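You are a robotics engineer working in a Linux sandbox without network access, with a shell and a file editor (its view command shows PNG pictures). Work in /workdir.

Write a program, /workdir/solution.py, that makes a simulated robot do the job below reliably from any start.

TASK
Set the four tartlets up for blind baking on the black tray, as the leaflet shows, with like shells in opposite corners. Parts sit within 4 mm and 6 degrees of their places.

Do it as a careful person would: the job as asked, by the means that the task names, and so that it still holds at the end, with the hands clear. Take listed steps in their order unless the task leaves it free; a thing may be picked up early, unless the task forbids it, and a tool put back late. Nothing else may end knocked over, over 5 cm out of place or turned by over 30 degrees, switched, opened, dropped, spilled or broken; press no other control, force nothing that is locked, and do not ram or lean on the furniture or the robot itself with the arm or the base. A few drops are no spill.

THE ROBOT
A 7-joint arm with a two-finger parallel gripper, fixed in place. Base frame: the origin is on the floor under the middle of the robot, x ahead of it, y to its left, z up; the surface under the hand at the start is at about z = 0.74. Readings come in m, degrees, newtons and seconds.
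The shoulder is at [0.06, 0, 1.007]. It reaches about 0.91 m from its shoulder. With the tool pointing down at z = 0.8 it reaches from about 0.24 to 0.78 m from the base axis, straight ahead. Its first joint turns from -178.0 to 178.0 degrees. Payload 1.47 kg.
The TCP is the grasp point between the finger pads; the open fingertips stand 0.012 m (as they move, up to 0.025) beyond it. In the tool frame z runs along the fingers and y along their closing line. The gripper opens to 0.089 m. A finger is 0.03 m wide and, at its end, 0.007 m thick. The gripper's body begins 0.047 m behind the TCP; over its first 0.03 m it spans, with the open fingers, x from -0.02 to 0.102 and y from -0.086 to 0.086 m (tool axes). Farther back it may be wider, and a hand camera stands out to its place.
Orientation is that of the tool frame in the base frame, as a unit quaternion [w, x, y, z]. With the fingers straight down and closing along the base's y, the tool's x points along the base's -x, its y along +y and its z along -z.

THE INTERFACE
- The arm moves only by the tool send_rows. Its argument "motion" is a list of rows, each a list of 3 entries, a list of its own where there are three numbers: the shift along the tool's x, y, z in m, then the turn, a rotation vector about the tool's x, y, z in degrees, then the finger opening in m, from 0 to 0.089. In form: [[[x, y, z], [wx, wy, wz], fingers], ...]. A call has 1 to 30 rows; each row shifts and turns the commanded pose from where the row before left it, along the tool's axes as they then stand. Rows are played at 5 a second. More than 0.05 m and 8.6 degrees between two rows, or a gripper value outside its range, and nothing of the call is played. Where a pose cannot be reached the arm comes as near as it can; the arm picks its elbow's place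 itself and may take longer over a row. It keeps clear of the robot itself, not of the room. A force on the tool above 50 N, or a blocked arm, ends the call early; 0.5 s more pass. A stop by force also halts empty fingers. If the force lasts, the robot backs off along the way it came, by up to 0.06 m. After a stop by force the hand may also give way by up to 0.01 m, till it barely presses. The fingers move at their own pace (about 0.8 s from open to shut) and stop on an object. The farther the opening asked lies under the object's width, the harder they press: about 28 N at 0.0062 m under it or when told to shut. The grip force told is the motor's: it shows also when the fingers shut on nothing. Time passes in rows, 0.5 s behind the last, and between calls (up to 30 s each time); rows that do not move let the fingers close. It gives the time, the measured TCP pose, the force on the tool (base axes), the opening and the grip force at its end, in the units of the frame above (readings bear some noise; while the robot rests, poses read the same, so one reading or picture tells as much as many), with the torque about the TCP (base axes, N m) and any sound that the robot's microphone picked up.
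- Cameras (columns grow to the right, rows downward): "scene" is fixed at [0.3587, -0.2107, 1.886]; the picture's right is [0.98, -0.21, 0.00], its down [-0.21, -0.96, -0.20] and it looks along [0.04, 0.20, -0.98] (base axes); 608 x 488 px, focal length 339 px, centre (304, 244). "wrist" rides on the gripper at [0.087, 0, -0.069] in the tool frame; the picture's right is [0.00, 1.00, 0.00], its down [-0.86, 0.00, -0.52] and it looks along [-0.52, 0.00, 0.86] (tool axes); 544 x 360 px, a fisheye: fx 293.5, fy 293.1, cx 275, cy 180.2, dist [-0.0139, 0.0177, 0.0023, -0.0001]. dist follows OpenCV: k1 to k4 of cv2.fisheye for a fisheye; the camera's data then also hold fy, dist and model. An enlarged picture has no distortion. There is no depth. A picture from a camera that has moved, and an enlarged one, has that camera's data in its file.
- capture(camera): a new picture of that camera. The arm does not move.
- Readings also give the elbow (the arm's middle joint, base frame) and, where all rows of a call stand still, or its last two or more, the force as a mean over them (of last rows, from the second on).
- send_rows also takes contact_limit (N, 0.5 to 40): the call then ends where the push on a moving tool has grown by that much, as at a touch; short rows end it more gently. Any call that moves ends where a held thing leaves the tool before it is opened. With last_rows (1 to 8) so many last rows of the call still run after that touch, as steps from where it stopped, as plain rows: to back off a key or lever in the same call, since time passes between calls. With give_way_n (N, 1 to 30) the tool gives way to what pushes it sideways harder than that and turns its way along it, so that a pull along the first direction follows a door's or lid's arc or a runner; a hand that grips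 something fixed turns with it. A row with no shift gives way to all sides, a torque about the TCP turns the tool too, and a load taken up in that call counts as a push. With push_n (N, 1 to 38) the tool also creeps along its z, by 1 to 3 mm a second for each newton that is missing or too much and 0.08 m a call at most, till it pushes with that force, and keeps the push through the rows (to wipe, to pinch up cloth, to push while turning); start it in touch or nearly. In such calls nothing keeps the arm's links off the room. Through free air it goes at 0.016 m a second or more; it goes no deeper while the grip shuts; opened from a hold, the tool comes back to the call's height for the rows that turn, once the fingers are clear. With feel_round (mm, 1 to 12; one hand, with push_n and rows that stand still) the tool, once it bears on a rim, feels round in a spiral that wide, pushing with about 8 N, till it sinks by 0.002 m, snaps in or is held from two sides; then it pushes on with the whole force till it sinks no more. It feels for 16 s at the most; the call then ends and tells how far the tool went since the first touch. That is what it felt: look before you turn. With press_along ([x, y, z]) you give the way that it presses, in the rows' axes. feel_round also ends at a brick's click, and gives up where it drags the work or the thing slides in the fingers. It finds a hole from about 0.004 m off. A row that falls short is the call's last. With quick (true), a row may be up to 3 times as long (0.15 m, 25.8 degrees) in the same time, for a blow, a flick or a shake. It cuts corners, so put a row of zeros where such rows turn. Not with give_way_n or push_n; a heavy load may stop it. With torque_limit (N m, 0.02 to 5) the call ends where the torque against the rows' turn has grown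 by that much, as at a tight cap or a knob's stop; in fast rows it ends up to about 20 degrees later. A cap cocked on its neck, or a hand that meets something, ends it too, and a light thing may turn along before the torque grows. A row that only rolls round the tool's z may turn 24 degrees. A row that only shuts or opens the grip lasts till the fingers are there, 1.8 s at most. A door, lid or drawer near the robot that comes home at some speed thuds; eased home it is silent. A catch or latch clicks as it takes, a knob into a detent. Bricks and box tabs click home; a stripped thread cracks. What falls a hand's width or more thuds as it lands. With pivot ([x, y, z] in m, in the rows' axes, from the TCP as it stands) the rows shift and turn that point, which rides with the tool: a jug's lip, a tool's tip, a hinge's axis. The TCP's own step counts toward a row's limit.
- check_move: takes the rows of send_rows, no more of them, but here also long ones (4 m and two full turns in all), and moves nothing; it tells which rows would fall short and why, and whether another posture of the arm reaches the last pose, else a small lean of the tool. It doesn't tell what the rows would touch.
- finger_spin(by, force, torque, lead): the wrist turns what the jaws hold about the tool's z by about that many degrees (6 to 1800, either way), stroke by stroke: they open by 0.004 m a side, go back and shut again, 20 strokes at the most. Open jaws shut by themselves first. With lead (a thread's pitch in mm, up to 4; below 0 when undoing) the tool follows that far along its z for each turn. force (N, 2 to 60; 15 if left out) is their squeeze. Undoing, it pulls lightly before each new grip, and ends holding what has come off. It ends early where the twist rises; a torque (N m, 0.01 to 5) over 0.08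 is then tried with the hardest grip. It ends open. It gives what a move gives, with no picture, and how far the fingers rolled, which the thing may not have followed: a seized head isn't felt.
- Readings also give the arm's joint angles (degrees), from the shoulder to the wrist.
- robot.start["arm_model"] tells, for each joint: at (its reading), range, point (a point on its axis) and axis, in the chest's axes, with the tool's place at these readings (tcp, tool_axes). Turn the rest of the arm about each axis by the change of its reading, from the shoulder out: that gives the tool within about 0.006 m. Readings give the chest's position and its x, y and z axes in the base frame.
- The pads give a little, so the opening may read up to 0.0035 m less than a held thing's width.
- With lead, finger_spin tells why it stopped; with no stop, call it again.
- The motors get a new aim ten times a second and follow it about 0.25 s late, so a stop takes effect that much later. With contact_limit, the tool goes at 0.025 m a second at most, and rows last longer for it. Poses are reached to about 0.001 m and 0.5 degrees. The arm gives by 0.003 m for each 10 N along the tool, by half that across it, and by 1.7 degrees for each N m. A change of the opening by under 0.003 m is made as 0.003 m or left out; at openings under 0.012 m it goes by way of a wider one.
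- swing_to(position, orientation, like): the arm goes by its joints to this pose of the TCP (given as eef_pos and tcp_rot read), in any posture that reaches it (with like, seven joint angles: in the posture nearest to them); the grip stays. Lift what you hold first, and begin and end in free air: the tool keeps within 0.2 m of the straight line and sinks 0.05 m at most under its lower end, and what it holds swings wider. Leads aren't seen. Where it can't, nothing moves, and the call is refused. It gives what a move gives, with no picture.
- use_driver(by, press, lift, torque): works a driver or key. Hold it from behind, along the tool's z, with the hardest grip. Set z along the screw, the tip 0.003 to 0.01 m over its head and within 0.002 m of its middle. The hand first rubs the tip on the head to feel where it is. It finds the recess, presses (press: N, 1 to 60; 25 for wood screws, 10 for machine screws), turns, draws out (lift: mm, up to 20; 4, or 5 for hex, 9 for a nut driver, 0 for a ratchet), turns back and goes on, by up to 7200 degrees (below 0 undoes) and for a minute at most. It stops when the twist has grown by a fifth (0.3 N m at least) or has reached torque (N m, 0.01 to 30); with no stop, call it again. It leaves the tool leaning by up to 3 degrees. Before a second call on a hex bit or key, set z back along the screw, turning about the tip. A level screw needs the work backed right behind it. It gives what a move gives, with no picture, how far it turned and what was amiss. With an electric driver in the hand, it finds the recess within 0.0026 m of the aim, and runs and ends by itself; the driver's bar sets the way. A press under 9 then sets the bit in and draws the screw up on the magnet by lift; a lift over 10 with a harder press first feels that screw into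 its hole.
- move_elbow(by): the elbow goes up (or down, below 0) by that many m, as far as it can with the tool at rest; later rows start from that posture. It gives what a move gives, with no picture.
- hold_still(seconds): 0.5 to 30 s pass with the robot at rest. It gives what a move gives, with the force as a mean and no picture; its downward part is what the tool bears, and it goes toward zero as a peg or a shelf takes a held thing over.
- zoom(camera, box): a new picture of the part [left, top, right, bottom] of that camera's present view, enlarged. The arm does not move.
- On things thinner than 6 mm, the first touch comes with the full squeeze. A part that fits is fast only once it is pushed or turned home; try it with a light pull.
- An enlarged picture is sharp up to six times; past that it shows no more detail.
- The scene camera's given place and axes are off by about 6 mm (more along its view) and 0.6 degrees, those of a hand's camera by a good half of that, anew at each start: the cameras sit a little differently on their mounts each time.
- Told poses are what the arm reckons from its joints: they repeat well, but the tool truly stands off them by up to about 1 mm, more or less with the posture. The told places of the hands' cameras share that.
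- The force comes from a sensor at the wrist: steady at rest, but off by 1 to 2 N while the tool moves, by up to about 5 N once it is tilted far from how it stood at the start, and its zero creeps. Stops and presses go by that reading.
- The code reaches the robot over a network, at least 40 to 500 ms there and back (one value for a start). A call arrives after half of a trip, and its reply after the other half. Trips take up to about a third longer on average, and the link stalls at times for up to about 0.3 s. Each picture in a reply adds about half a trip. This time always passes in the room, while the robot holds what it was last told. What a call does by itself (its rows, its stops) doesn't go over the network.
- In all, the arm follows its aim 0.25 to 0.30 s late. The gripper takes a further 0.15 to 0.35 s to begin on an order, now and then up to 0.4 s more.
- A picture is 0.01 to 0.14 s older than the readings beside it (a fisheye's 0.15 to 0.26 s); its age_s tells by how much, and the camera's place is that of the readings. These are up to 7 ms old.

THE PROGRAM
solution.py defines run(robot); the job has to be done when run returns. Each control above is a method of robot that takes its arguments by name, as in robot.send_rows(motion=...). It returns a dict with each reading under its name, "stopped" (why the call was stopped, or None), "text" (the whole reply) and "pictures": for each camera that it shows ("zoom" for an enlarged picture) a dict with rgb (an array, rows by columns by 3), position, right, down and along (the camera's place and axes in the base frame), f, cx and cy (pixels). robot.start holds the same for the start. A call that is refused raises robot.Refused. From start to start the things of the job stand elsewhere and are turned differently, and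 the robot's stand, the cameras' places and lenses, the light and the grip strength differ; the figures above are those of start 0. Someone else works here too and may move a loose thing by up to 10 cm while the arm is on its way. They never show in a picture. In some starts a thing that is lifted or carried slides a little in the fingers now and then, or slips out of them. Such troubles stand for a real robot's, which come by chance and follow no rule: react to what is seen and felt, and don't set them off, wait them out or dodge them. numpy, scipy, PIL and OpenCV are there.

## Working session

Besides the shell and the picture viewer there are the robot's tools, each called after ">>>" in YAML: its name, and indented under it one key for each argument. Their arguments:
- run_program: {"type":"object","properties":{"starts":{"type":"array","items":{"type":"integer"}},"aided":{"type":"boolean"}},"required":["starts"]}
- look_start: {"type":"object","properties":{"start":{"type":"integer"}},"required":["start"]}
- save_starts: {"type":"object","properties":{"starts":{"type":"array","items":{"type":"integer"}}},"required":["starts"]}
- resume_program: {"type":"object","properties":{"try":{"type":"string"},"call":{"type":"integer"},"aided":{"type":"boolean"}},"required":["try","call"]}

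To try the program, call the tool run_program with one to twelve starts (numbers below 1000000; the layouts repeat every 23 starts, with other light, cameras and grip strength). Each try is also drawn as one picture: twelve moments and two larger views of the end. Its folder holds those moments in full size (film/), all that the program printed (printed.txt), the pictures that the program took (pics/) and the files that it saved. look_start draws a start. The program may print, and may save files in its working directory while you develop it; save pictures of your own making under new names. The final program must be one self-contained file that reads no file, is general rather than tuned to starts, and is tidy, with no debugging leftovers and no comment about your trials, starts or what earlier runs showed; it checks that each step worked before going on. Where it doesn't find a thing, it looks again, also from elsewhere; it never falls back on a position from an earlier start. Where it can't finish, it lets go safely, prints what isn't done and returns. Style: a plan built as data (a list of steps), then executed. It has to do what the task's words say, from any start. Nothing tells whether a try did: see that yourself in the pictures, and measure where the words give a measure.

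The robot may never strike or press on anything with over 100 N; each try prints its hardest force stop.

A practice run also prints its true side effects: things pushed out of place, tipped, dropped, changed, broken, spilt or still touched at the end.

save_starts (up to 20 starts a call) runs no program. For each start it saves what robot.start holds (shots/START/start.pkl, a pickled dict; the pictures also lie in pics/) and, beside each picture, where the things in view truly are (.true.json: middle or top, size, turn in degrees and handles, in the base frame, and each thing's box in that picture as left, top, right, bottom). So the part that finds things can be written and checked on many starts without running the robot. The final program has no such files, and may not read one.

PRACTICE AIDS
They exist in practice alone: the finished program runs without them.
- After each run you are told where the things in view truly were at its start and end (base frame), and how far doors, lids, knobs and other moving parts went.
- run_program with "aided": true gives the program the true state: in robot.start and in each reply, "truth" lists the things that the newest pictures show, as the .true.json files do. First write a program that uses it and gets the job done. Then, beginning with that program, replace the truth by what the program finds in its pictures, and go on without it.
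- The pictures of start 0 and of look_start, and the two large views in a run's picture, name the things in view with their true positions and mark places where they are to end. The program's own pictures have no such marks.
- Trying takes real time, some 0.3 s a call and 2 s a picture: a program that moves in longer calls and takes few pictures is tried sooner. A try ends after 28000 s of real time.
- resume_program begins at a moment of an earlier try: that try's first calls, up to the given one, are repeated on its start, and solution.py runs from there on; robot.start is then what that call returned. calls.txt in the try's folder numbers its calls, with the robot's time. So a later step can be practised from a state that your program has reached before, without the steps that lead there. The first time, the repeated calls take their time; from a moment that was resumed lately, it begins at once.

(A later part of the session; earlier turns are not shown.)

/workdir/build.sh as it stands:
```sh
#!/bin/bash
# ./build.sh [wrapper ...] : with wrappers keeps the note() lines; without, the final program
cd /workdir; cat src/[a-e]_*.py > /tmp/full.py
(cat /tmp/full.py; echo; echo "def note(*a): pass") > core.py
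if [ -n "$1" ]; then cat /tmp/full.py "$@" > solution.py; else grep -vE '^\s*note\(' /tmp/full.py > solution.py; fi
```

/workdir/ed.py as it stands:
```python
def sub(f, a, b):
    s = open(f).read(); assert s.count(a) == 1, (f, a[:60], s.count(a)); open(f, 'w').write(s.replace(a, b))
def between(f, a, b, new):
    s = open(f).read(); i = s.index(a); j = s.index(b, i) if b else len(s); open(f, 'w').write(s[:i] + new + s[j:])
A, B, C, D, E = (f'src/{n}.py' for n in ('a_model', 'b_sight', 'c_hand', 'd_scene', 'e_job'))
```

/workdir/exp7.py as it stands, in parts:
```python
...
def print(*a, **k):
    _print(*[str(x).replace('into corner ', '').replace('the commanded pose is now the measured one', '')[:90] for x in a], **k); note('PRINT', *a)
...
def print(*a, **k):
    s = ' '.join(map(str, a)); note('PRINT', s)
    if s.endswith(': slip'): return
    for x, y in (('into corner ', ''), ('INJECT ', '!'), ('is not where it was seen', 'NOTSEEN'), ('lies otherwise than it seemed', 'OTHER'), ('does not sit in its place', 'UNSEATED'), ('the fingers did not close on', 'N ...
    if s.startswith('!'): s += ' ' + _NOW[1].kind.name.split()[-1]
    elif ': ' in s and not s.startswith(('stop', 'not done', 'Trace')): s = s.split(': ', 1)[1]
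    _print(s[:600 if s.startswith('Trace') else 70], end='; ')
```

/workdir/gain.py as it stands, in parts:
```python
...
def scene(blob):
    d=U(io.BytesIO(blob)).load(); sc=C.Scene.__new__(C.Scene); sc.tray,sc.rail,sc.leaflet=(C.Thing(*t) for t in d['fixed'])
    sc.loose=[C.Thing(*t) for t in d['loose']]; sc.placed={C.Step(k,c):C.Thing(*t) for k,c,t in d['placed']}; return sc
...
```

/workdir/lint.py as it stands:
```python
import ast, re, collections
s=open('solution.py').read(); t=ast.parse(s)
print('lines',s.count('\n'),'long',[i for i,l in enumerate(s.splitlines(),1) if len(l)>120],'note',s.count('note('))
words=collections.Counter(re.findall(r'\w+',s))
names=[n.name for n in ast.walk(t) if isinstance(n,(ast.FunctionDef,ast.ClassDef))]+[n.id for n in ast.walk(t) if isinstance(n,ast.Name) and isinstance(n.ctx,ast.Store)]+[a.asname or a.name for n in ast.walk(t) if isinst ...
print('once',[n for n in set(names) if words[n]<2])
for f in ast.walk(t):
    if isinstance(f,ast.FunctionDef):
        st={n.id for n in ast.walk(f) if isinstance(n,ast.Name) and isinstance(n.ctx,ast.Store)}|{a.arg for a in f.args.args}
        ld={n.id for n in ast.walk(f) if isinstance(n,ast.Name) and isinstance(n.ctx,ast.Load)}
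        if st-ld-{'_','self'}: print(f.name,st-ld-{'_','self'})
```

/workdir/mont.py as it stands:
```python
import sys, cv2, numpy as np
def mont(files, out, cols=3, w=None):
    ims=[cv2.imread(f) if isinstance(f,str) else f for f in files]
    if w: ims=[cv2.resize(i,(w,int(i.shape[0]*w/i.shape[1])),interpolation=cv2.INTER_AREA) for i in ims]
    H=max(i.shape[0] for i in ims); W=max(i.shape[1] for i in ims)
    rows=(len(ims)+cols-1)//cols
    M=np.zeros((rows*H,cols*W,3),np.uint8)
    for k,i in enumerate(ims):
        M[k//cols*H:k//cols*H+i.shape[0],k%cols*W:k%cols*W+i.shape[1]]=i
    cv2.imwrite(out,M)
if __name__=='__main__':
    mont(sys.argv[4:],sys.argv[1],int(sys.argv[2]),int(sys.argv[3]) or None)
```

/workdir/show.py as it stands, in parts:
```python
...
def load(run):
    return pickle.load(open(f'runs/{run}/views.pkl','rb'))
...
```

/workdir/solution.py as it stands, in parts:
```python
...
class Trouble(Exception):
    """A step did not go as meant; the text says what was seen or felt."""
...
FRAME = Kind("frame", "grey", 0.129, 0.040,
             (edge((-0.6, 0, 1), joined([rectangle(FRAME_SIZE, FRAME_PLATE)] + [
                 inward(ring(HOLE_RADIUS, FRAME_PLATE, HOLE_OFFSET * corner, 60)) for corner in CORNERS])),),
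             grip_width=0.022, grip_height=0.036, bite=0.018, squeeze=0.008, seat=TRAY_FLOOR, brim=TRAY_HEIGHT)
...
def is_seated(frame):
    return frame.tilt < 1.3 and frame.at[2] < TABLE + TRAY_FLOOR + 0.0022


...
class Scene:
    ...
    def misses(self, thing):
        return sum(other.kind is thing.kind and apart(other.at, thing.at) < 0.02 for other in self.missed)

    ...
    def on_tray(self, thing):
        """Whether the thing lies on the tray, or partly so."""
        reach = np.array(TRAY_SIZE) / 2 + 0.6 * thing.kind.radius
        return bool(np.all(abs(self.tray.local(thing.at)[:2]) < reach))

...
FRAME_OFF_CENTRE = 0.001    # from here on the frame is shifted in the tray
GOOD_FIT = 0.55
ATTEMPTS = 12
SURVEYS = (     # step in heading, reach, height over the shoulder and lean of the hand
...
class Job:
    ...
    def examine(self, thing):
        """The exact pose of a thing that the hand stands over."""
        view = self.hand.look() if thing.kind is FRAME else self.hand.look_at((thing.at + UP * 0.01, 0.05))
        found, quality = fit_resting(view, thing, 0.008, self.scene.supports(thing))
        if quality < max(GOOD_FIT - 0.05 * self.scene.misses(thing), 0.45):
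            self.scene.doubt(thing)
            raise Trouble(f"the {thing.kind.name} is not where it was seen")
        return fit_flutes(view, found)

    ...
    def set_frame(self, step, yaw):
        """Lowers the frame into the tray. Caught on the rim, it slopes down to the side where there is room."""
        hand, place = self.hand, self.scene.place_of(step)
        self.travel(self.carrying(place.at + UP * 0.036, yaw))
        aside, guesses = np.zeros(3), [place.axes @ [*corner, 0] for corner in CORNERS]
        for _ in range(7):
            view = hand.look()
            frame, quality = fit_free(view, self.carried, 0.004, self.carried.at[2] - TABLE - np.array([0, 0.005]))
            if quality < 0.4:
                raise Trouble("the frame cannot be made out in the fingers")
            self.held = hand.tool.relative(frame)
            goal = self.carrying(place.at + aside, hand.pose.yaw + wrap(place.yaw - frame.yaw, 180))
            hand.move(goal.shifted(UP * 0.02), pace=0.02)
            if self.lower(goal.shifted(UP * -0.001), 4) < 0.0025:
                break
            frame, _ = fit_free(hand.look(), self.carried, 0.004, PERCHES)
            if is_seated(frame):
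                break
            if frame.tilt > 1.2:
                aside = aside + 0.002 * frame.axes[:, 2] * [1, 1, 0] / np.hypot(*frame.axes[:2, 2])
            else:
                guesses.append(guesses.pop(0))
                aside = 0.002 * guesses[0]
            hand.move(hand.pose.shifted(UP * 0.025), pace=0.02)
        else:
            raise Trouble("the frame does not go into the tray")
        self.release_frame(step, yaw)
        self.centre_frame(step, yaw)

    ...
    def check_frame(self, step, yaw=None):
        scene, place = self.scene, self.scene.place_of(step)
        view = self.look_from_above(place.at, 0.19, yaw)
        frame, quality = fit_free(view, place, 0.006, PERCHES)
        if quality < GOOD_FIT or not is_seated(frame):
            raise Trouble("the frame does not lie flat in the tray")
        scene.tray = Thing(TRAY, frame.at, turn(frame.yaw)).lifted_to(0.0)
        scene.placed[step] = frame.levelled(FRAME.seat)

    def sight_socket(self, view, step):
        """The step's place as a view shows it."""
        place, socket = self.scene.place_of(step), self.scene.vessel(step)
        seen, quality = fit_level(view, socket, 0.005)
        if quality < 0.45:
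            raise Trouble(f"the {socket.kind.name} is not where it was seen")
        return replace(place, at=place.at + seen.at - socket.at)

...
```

```bash
cd /workdir && python3 ends.py <<'E'
157 | 393 449 -45 | 392 450 -45 | 384 515 -154 399 384 -99 458 441 -63 326 457 -153 | 400 384 44 459 441 153c 328 457 27c 385 514 -134 | 400 383 327 458 458 442 385 515
159 | 556 140 -80 | 556 140 99 | 605 95 -134 525 82 82 588 199 -25 507 184 170 | 525 81 154 606 95 9c 507 185 -170c 588 198 154 | 525 81 606 95 589 198 507 186
160 | 372 442 51 | 372 442 -129 | 372 509 105 372 376 -93 436 457 34 307 427 -73 | 438 457 34 373 509 -146c 372 377 -3c 308 428 69 | 373 509 308 428 437 457 373 376
161 | 599 57 -86 | 599 57 94 | 562 2 -121 644 9 -50 636 112 -159 555 105 -121 | 636 112 -69 554 106 -51c 643 9 -85c 562 2 130 | 637 112 554 106 562 1 643 7
162 | 571 82 -90 | 571 83 90 | 613 31 89 531 30 -89 612 135 90 529 134 126 | 530 29 145 530 134 -163c 614 30 -53c 613 135 125 | 530 135 531 30 613 30 612 134
163 | 426 327 133 | 426 326 -47 | 490 316 -100 432 260 8 419 393 -138 361 336 -65 | 432 261 -10 491 317 116c 361 337 -100c 420 393 -172 | 491 318 419 393 432 261 362 336
164 | 602 243 89 | 602 243 -91 | 643 190 89 561 297 -143 644 294 -73 560 191 71 | 560 191 17 643 189 106c 563 296 34c 646 294 88 | 564 296 643 190 647 294
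165 | 550 -59 80 | 550 -59 79 | 581 -117 63 501 -102 -154 600 -14 -155 519 -1 -156 | 599 -14 133 519 0 -81c 581 -117 -64c 500 -102 117 | 519 -1 581 -118 501 -102
166 | 622 193 -74 | 622 193 106 | 568 232 143 647 254 71 676 154 -146 597 131 178 | 598 132 0 568 231 178c 676 153 -93c 647 254 125 | 677 155 597 132 568 232 648 254
167 | 466 498 -34 | 466 499 -34 | 532 504 4 487 435 130 446 562 -68 401 493 -17 | 488 435 20 533 504 74c 400 493 -159c 445 562 145 | 447 562 401 493 487 436 532 503
168 | 419 462 -36 | 420 462 -36 | 436 398 126 354 458 -89 485 465 18 401 525 -143 | 402 526 90 353 459 -55c 485 464 -180c 437 397 -163 | 485 466 354 460 402 525 438 398
169 | 413 355 -44 | 414 355 -45 | 479 347 -99 347 362 -98 421 288 28 406 420 81 | 405 421 63 480 347 -9c 346 363 137c 422 288 -26 | 346 363 423 289 480 347 406 422
E
python3 - <<'E'
import glob,sys
sys.path.insert(0,'/workdir')
from mont import mont
files=[sorted(glob.glob(d+'/pics/*wrist*.png'))[-1] for d in sorted(glob.glob('/workdir/runs/047_*'))]
mont(files,'/tmp/m.png',4,420)
E
```

```text
157: frame 1.4mm/0deg | tins 1.9mm/1deg n=4 | shells 1.1mm/1deg n=4 | cocoa [1, 1] | weights 1.2mm n=4
159: frame 0.0mm/1deg | tins 1.0mm/2deg n=4 | shells 1.1mm/1deg n=4 | cocoa [1, 1] | weights 2.0mm n=4
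160: frame 0.0mm/0deg | tins 1.2mm/2deg n=4 | shells 1.5mm/1deg n=4 | cocoa [1, 1] | weights 1.9mm n=4
161: frame 0.0mm/0deg | tins 1.1mm/1deg n=4 | shells 1.1mm/1deg n=4 | cocoa [1, 1] | weights 1.3mm n=4
162: frame 1.0mm/0deg | tins 1.4mm/1deg n=4 | shells 2.0mm/1deg n=4 | cocoa [1, 1] | weights 1.0mm n=4
163: frame 1.0mm/0deg | tins 1.7mm/1deg n=4 | shells 0.5mm/1deg n=4 | cocoa [1, 1] | weights 1.8mm n=4
164: frame 0.0mm/0deg | tins 1.6mm/2deg n=4 | shells 2.1mm/1deg n=4 | cocoa [1, 1] | weights 3.1mm n=3
165: frame 0.0mm/1deg | tins 1.2mm/2deg n=4 | shells 1.2mm/1deg n=4 | cocoa [1, 1] | weights 1.2mm n=3
166: frame 0.0mm/0deg | tins 0.7mm/1deg n=4 | shells 1.3mm/2deg n=4 | cocoa [1, 1] | weights 1.4mm n=4
167: frame 1.0mm/0deg | tins 1.1mm/2deg n=4 | shells 1.8mm/1deg n=4 | cocoa [1, 1] | weights 1.5mm n=4
168: frame 1.0mm/0deg | tins 1.8mm/1deg n=4 | shells 1.3mm/1deg n=4 | cocoa [1, 1] | weights 1.4mm n=4
169: frame 1.0mm/1deg | tins 2.0mm/1deg n=4 | shells 1.8mm/1deg n=4 | cocoa [1, 1] | weights 2.4mm n=4
```

View /tmp/m.png

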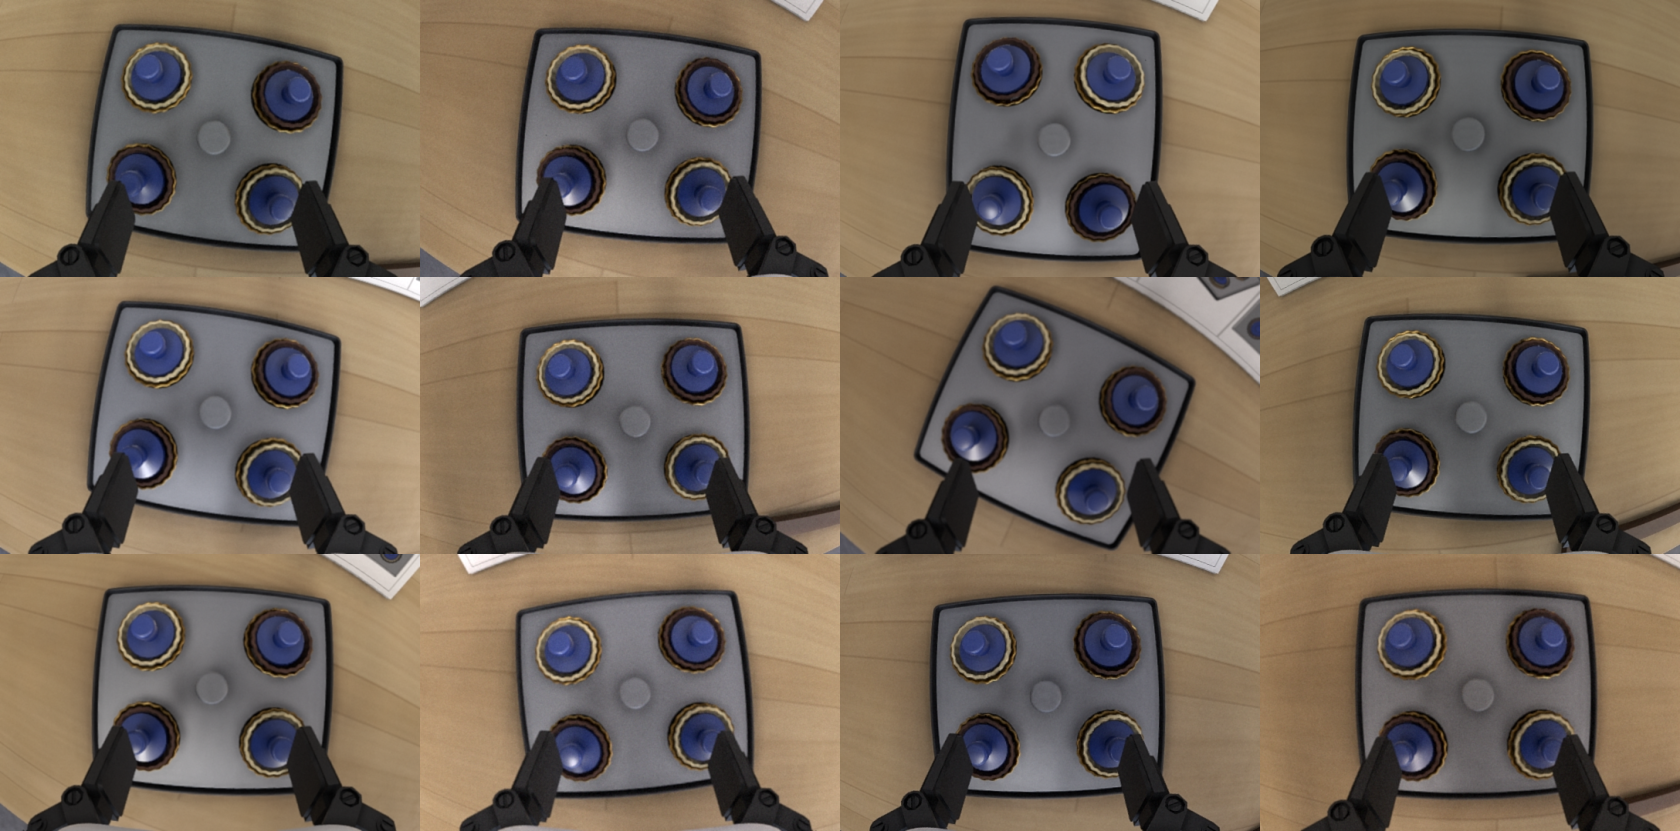

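```bash
cd /workdir && sed -n 18,36p runs/047_start164/calls.txt | cut -c1-70; ls runs/047_start164/pics | grep png | sed -n 1,40p | tr '\n' ' '; echo; ls runs/047_start167/pics | grep png | sed -n 1,40p | tr '\n' ' '
```

```text
18 37.2 s send_rows
19 37.3 s zoom
20 41.7 s send_rows
21 41.9 s zoom
22 44.1 s send_rows
23 44.2 s zoom
24 55.8 s send_rows
25 55.9 s capture
26 59.5 s send_rows
27 59.7 s capture
28 62.8 s send_rows
29 66.5 s send_rows
30 68.5 s send_rows
31 72.8 s send_rows
32 74.3 s send_rows
33 74.5 s capture
34 76.6 s send_rows
35 81.3 s send_rows
36 83.0 s send_rows
000_scene.png 000_wrist.png 003_wrist.png 007_wrist.png 011_wrist.png 016_zoom.png 019_zoom.png 021_zoom.png 024_zoom.png 026_zoom.png 029_zoom.png 032_wrist.png 034_wrist.png 043_wrist.png 051_wrist.png 053_wrist.png 056_wrist.png 058_wrist.png 061_wrist.png 063_wrist.png 066_zoom.png 072_zoom.png 079_zoom.png 081_zoom.png 088_zoom.png 094_zoom.png 098_zoom.png 104_zoom.png 110_zoom.png 112_zoom.png 119_zoom.png 125_zoom.png 128_wrist.png 130_zoom.png 137_zoom.png 142_zoom.png 145_zoom.png 150_zoom.png 156_zoom.png 158_zoom.png 
000_scene.png 000_wrist.png 003_wrist.png 007_wrist.png 011_wrist.png 014_wrist.png 019_zoom.png 022_zoom.png 024_zoom.png 027_zoom.png 029_zoom.png 032_zoom.png 035_wrist.png 037_wrist.png 040_wrist.png 042_wrist.png 045_wrist.png 052_wrist.png 060_wrist.png 062_wrist.png 064_wrist.png 067_zoom.png 073_zoom.png 079_zoom.png 082_zoom.png 088_zoom.png 094_zoom.png 098_zoom.png 106_zoom.png 112_zoom.png 114_zoom.png 125_zoom.png 132_zoom.png 138_zoom.png 140_wrist.png 142_zoom.png 148_zoom.png 154_zoom.png 156_zoom.png 162_zoom.png 
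```

```bash
cd /workdir && python3 - <<'E'
from mont import mont
a='runs/047_start164/pics/'; b='runs/047_start167/pics/'
mont([a+'011_wrist.png',a+'034_wrist.png',a+'043_wrist.png',a+'053_wrist.png',b+'011_wrist.png',b+'037_wrist.png',b+'040_wrist.png',b+'045_wrist.png'],'/tmp/m.png',4,400)
E
```

```text
(no output)
```

View /tmp/m.png

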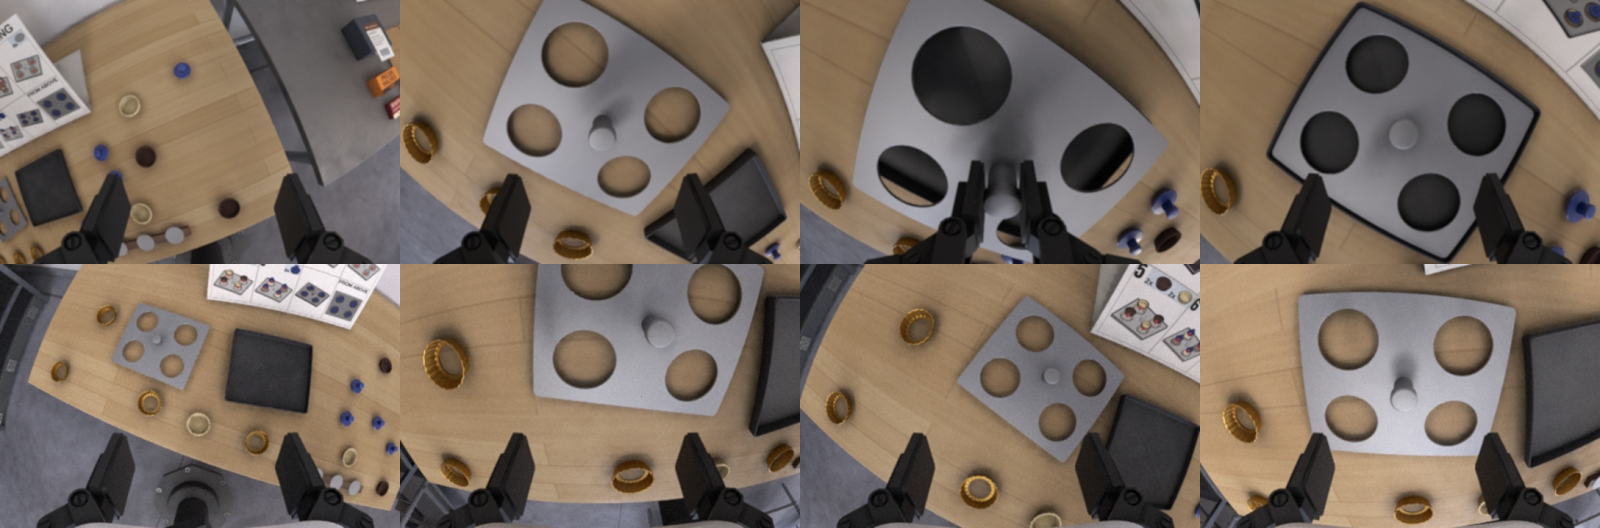

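```bash
cd /workdir && python3 - <<'E'
from mont import mont
a='runs/047_start164/pics/'
mont([a+f'0{n}_wrist.png' for n in (56,58,61,63)],'/tmp/m.png',4,400)
E
sed -n 38,52p runs/047_start164/calls.txt | tr '\n' ';'; python3 -c "
import json
for n in (53,56,58,61,63):
    d=json.load(open(f'runs/047_start164/pics/0{n}_wrist.json')); print(n,[round(x,3) for x in d['position']],[round(x,2) for x in d['along']])"
```

```text
38 87.3 s send_rows;39 87.4 s capture;40 89.8 s send_rows;41 90.0 s capture;42 93.2 s send_rows;43 93.4 s capture;44 97.4 s send_rows;45 97.5 s capture;46 100.6 s send_rows;47 100.7 s capture;48 103.1 s send_rows;49 103.2 s capture;50 106.4 s send_rows;51 106.5 s zoom;52 108.1 s send_rows;53 [0.601, 0.245, 0.93] [-0.0, -0.0, -1.0]
56 [0.682, 0.281, 0.923] [-0.47, -0.21, -0.86]
58 [0.603, 0.247, 1.04] [-0.0, -0.01, -1.0]
61 [0.603, 0.244, 0.93] [-0.0, 0.0, -1.0]
63 [0.601, 0.245, 0.93] [-0.0, 0.0, -1.0]
```

View /tmp/m.png

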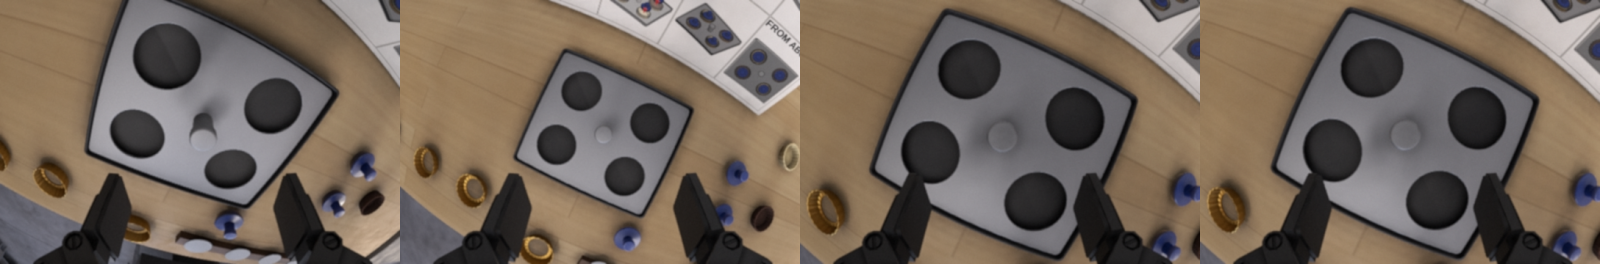

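```bash
cd /workdir && for d in runs/028_* runs/029_* runs/03[015]_* runs/04[456]_*; do grep -h "examined" $d/trace.txt | head -3 | awk -v d=${d#runs/} '{gsub(/[][]/," ")} $5<0.7455 && $5>0.7425 {printf "%s:%.2f ", d, $NF}'; done; echo; for d in runs/04[456]_*; do grep -h "top frame" $d/trace.txt | awk -v d=${d#runs/} '{gsub(/[][]/," ")} NR<4{printf "(%.1f %.1f q%.2f) ", $(NF-2),$(NF-1),$NF} END{print d}'; done
```

```text
028_start103:0.60 028_start115:0.61 028_start116:0.69 028_start116:0.70 028_start118:0.92 029_start120:0.79 029_start121:0.64 046_start153:0.62 
(-0.2 -0.1 q0.87) (-0.2 -0.1 q0.88) (-0.0 -0.1 q0.70) 044_start20
(-0.4 -0.0 q0.70) (0.2 0.0 q0.80) (0.3 -0.2 q0.72) 044_start24
(-0.5 -0.5 q0.89) (-0.5 -0.4 q0.78) (-0.6 -0.3 q0.80) 044_start34
(0.3 0.1 q0.86) (0.1 0.1 q0.83) (0.4 -0.1 q0.67) 045_start18
(0.2 -0.8 q0.77) (0.0 -0.4 q0.79) (-0.1 -0.8 q0.72) 045_start34
(-0.1 0.6 q0.70) (-0.1 0.7 q0.72) (-0.1 0.3 q0.69) 045_start57
(0.5 0.3 q0.73) (0.5 0.3 q0.76) (0.6 0.1 q0.71) 046_start150
(-0.5 0.5 q0.71) (-0.6 0.4 q0.84) (-0.3 0.2 q0.68) 046_start151
(-0.7 -0.4 q0.68) (-0.6 -0.2 q0.73) (-0.4 0.0 q0.68) 046_start152
(-1.0 -0.4 q0.72) (-0.0 0.8 q0.72) (0.4 1.0 q0.76) 046_start153
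(1.0 -0.2 q0.63) (1.0 -0.3 q0.64) (0.7 -0.8 q0.56) 046_start154
(0.9 -0.3 q0.60) (1.3 -0.7 q0.56) (0.5 -0.2 q0.65) 046_start155
(0.9 0.1 q0.79) (0.9 -0.1 q0.94) (0.6 -0.2 q0.69) 046_start156
(-0.6 0.1 q0.64) (-0.5 0.2 q0.65) (-0.5 0.3 q0.64) 046_start158
```

```bash
cd /workdir && cat > quals.py <<'E'
import glob,re,collections,numpy as np,sys
R=collections.defaultdict(list)
for f in sorted(sum((glob.glob(f'runs/{g}_*/trace.txt') for g in sys.argv[1:]),[])):
    step=''; lastfit=None; L=open(f).read().splitlines()
    for i,l in enumerate(L):
        w=l.split()
        if w[0]!='#': continue
        if w[1]=='STEP': step=w[2]
        if w[1]=='check': R['check '+w[2]].append(float(w[-1]))
        if w[1]=='top': R['top '+w[2]].append(float(w[-1]))
        if w[1]=='examined': R['examined '+step].append(float(w[-1]))
        if w[1]=='tray': R['tray'].append(float(w[-1]))
        if w[1]=='calibrated': R['calib(<.8)'].append(-float(w[-1]))
        if w[1]=='pattern': R['pattern '+w[2]].append(float(w[-1]))
    import pickle
    for e in pickle.load(open(f.replace('trace.txt','views.pkl'),'rb')):
        for x in e['fits']:
            if x[-1]=='sight_socket': R['socket '+x[0]].append(x[4])
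for k,v in sorted(R.items()): print(f'{k:18s} n={len(v):3d} lowest',np.sort(v)[:5].round(2),'median %.2f'%np.median(v))
E
python3 quals.py 027 028 029 031 035 045 046
```

```text
calib(<.8)         n= 32 lowest [-0.26 -0.22 -0.22 -0.22 -0.21] median -0.17
check cocoa        n= 82 lowest [0.67 0.68 0.68 0.69 0.69] median 0.74
check frame        n= 41 lowest [0.62 0.63 0.63 0.64 0.64] median 0.70
check loose        n=134 lowest [0.71 0.77 0.77 0.78 0.79] median 0.93
check pie          n=141 lowest [0.59 0.64 0.65 0.65 0.66] median 0.80
check plain        n= 88 lowest [0.72 0.72 0.75 0.75 0.75] median 0.82
check tin          n=143 lowest [0.89 0.89 0.9  0.9  0.9 ] median 0.95
examined cocoa     n= 85 lowest [0.62 0.64 0.72 0.72 0.73] median 0.87
examined frame     n= 44 lowest [0.02 0.6  0.61 0.62 0.64] median 0.80
examined loose     n=131 lowest [0.9  0.9  0.93 0.96 1.  ] median 1.00
examined pie       n=143 lowest [0.   0.   0.75 0.76 0.76] median 0.79
examined plain     n= 83 lowest [0.75 0.79 0.81 0.81 0.82] median 0.91
examined tin       n=147 lowest [0.04 0.07 0.1  0.52 0.76] median 0.92
pattern frame      n= 67 lowest [0.85 0.85 0.85 0.86 0.88] median 0.91
pattern leaflet    n= 64 lowest [0.72 0.78 0.78 0.79 0.79] median 0.83
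pattern rail       n= 64 lowest [0.88 0.89 0.9  0.9  0.9 ] median 0.93
pattern tray       n= 65 lowest [0.86 0.87 0.87 0.88 0.88] median 0.91
socket COCOA       n= 62 lowest [0.53 0.57 0.58 0.59 0.6 ] median 0.64
socket HOLE        n=134 lowest [0.9  0.9  0.92 0.92 0.93] median 1.00
socket PLAIN       n= 62 lowest [0.74 0.75 0.76 0.78 0.78] median 0.82
socket TIN         n=269 lowest [0.72 0.75 0.75 0.75 0.75] median 0.86
top cocoa          n=105 lowest [0.45 0.47 0.47 0.48 0.48] median 0.57
top frame          n=241 lowest [0.49 0.5  0.5  0.51 0.51] median 0.69
top loose          n=166 lowest [0.63 0.69 0.72 0.73 0.73] median 0.98
top pie            n=127 lowest [0.32 0.36 0.38 0.38 0.38] median 0.64
top plain          n= 89 lowest [0.72 0.73 0.74 0.74 0.74] median 0.87
top tin            n=329 lowest [0.54 0.54 0.55 0.57 0.58] median 0.78
tray               n=277 lowest [0.4  0.93 0.93 0.94 0.94] median 1.00
```

```bash
cd /workdir && cat > /tmp/e.py <<'E'
from ed import *
sub(E, "GOOD_FIT = 0.55\n", "GOOD_FIT, FAIR_FIT = 0.55, 0.4      # shares of an outline: of a thing in the open, and of one that is partly hidden\n")
sub(E, """        if quality < max(GOOD_FIT - 0.05 * self.scene.misses(thing), 0.45):
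""", """        sunk = thing.kind is FRAME and self.scene.on_tray(thing)
        if quality < (FAIR_FIT if sunk else max(GOOD_FIT - 0.05 * self.scene.misses(thing), 0.45)):
""")
sub(E, """            if quality < 0.4:
                raise Trouble("the frame cannot""", """            if quality < FAIR_FIT:
                raise Trouble("the frame cannot""")
sub(E, "        if quality < GOOD_FIT or not is_seated(frame):", "        if quality < FAIR_FIT or not is_seated(frame):")
sub(E, """        if quality < 0.45:
            raise Trouble(f"the {socket""", """        if quality < FAIR_FIT:
            raise Trouble(f"the {socket""")
E
PYTHONPATH=. python3 /tmp/e.py && ./build.sh && python3 lint.py && cp -r src tmp/src_v12 && cp solution.py tmp/solution_v12.py && md5sum solution.py
```

```text
lines 1484 long [] note 0
once ['__str__']
e241b906b5395218d53d671fe2a33b26  solution.py
```

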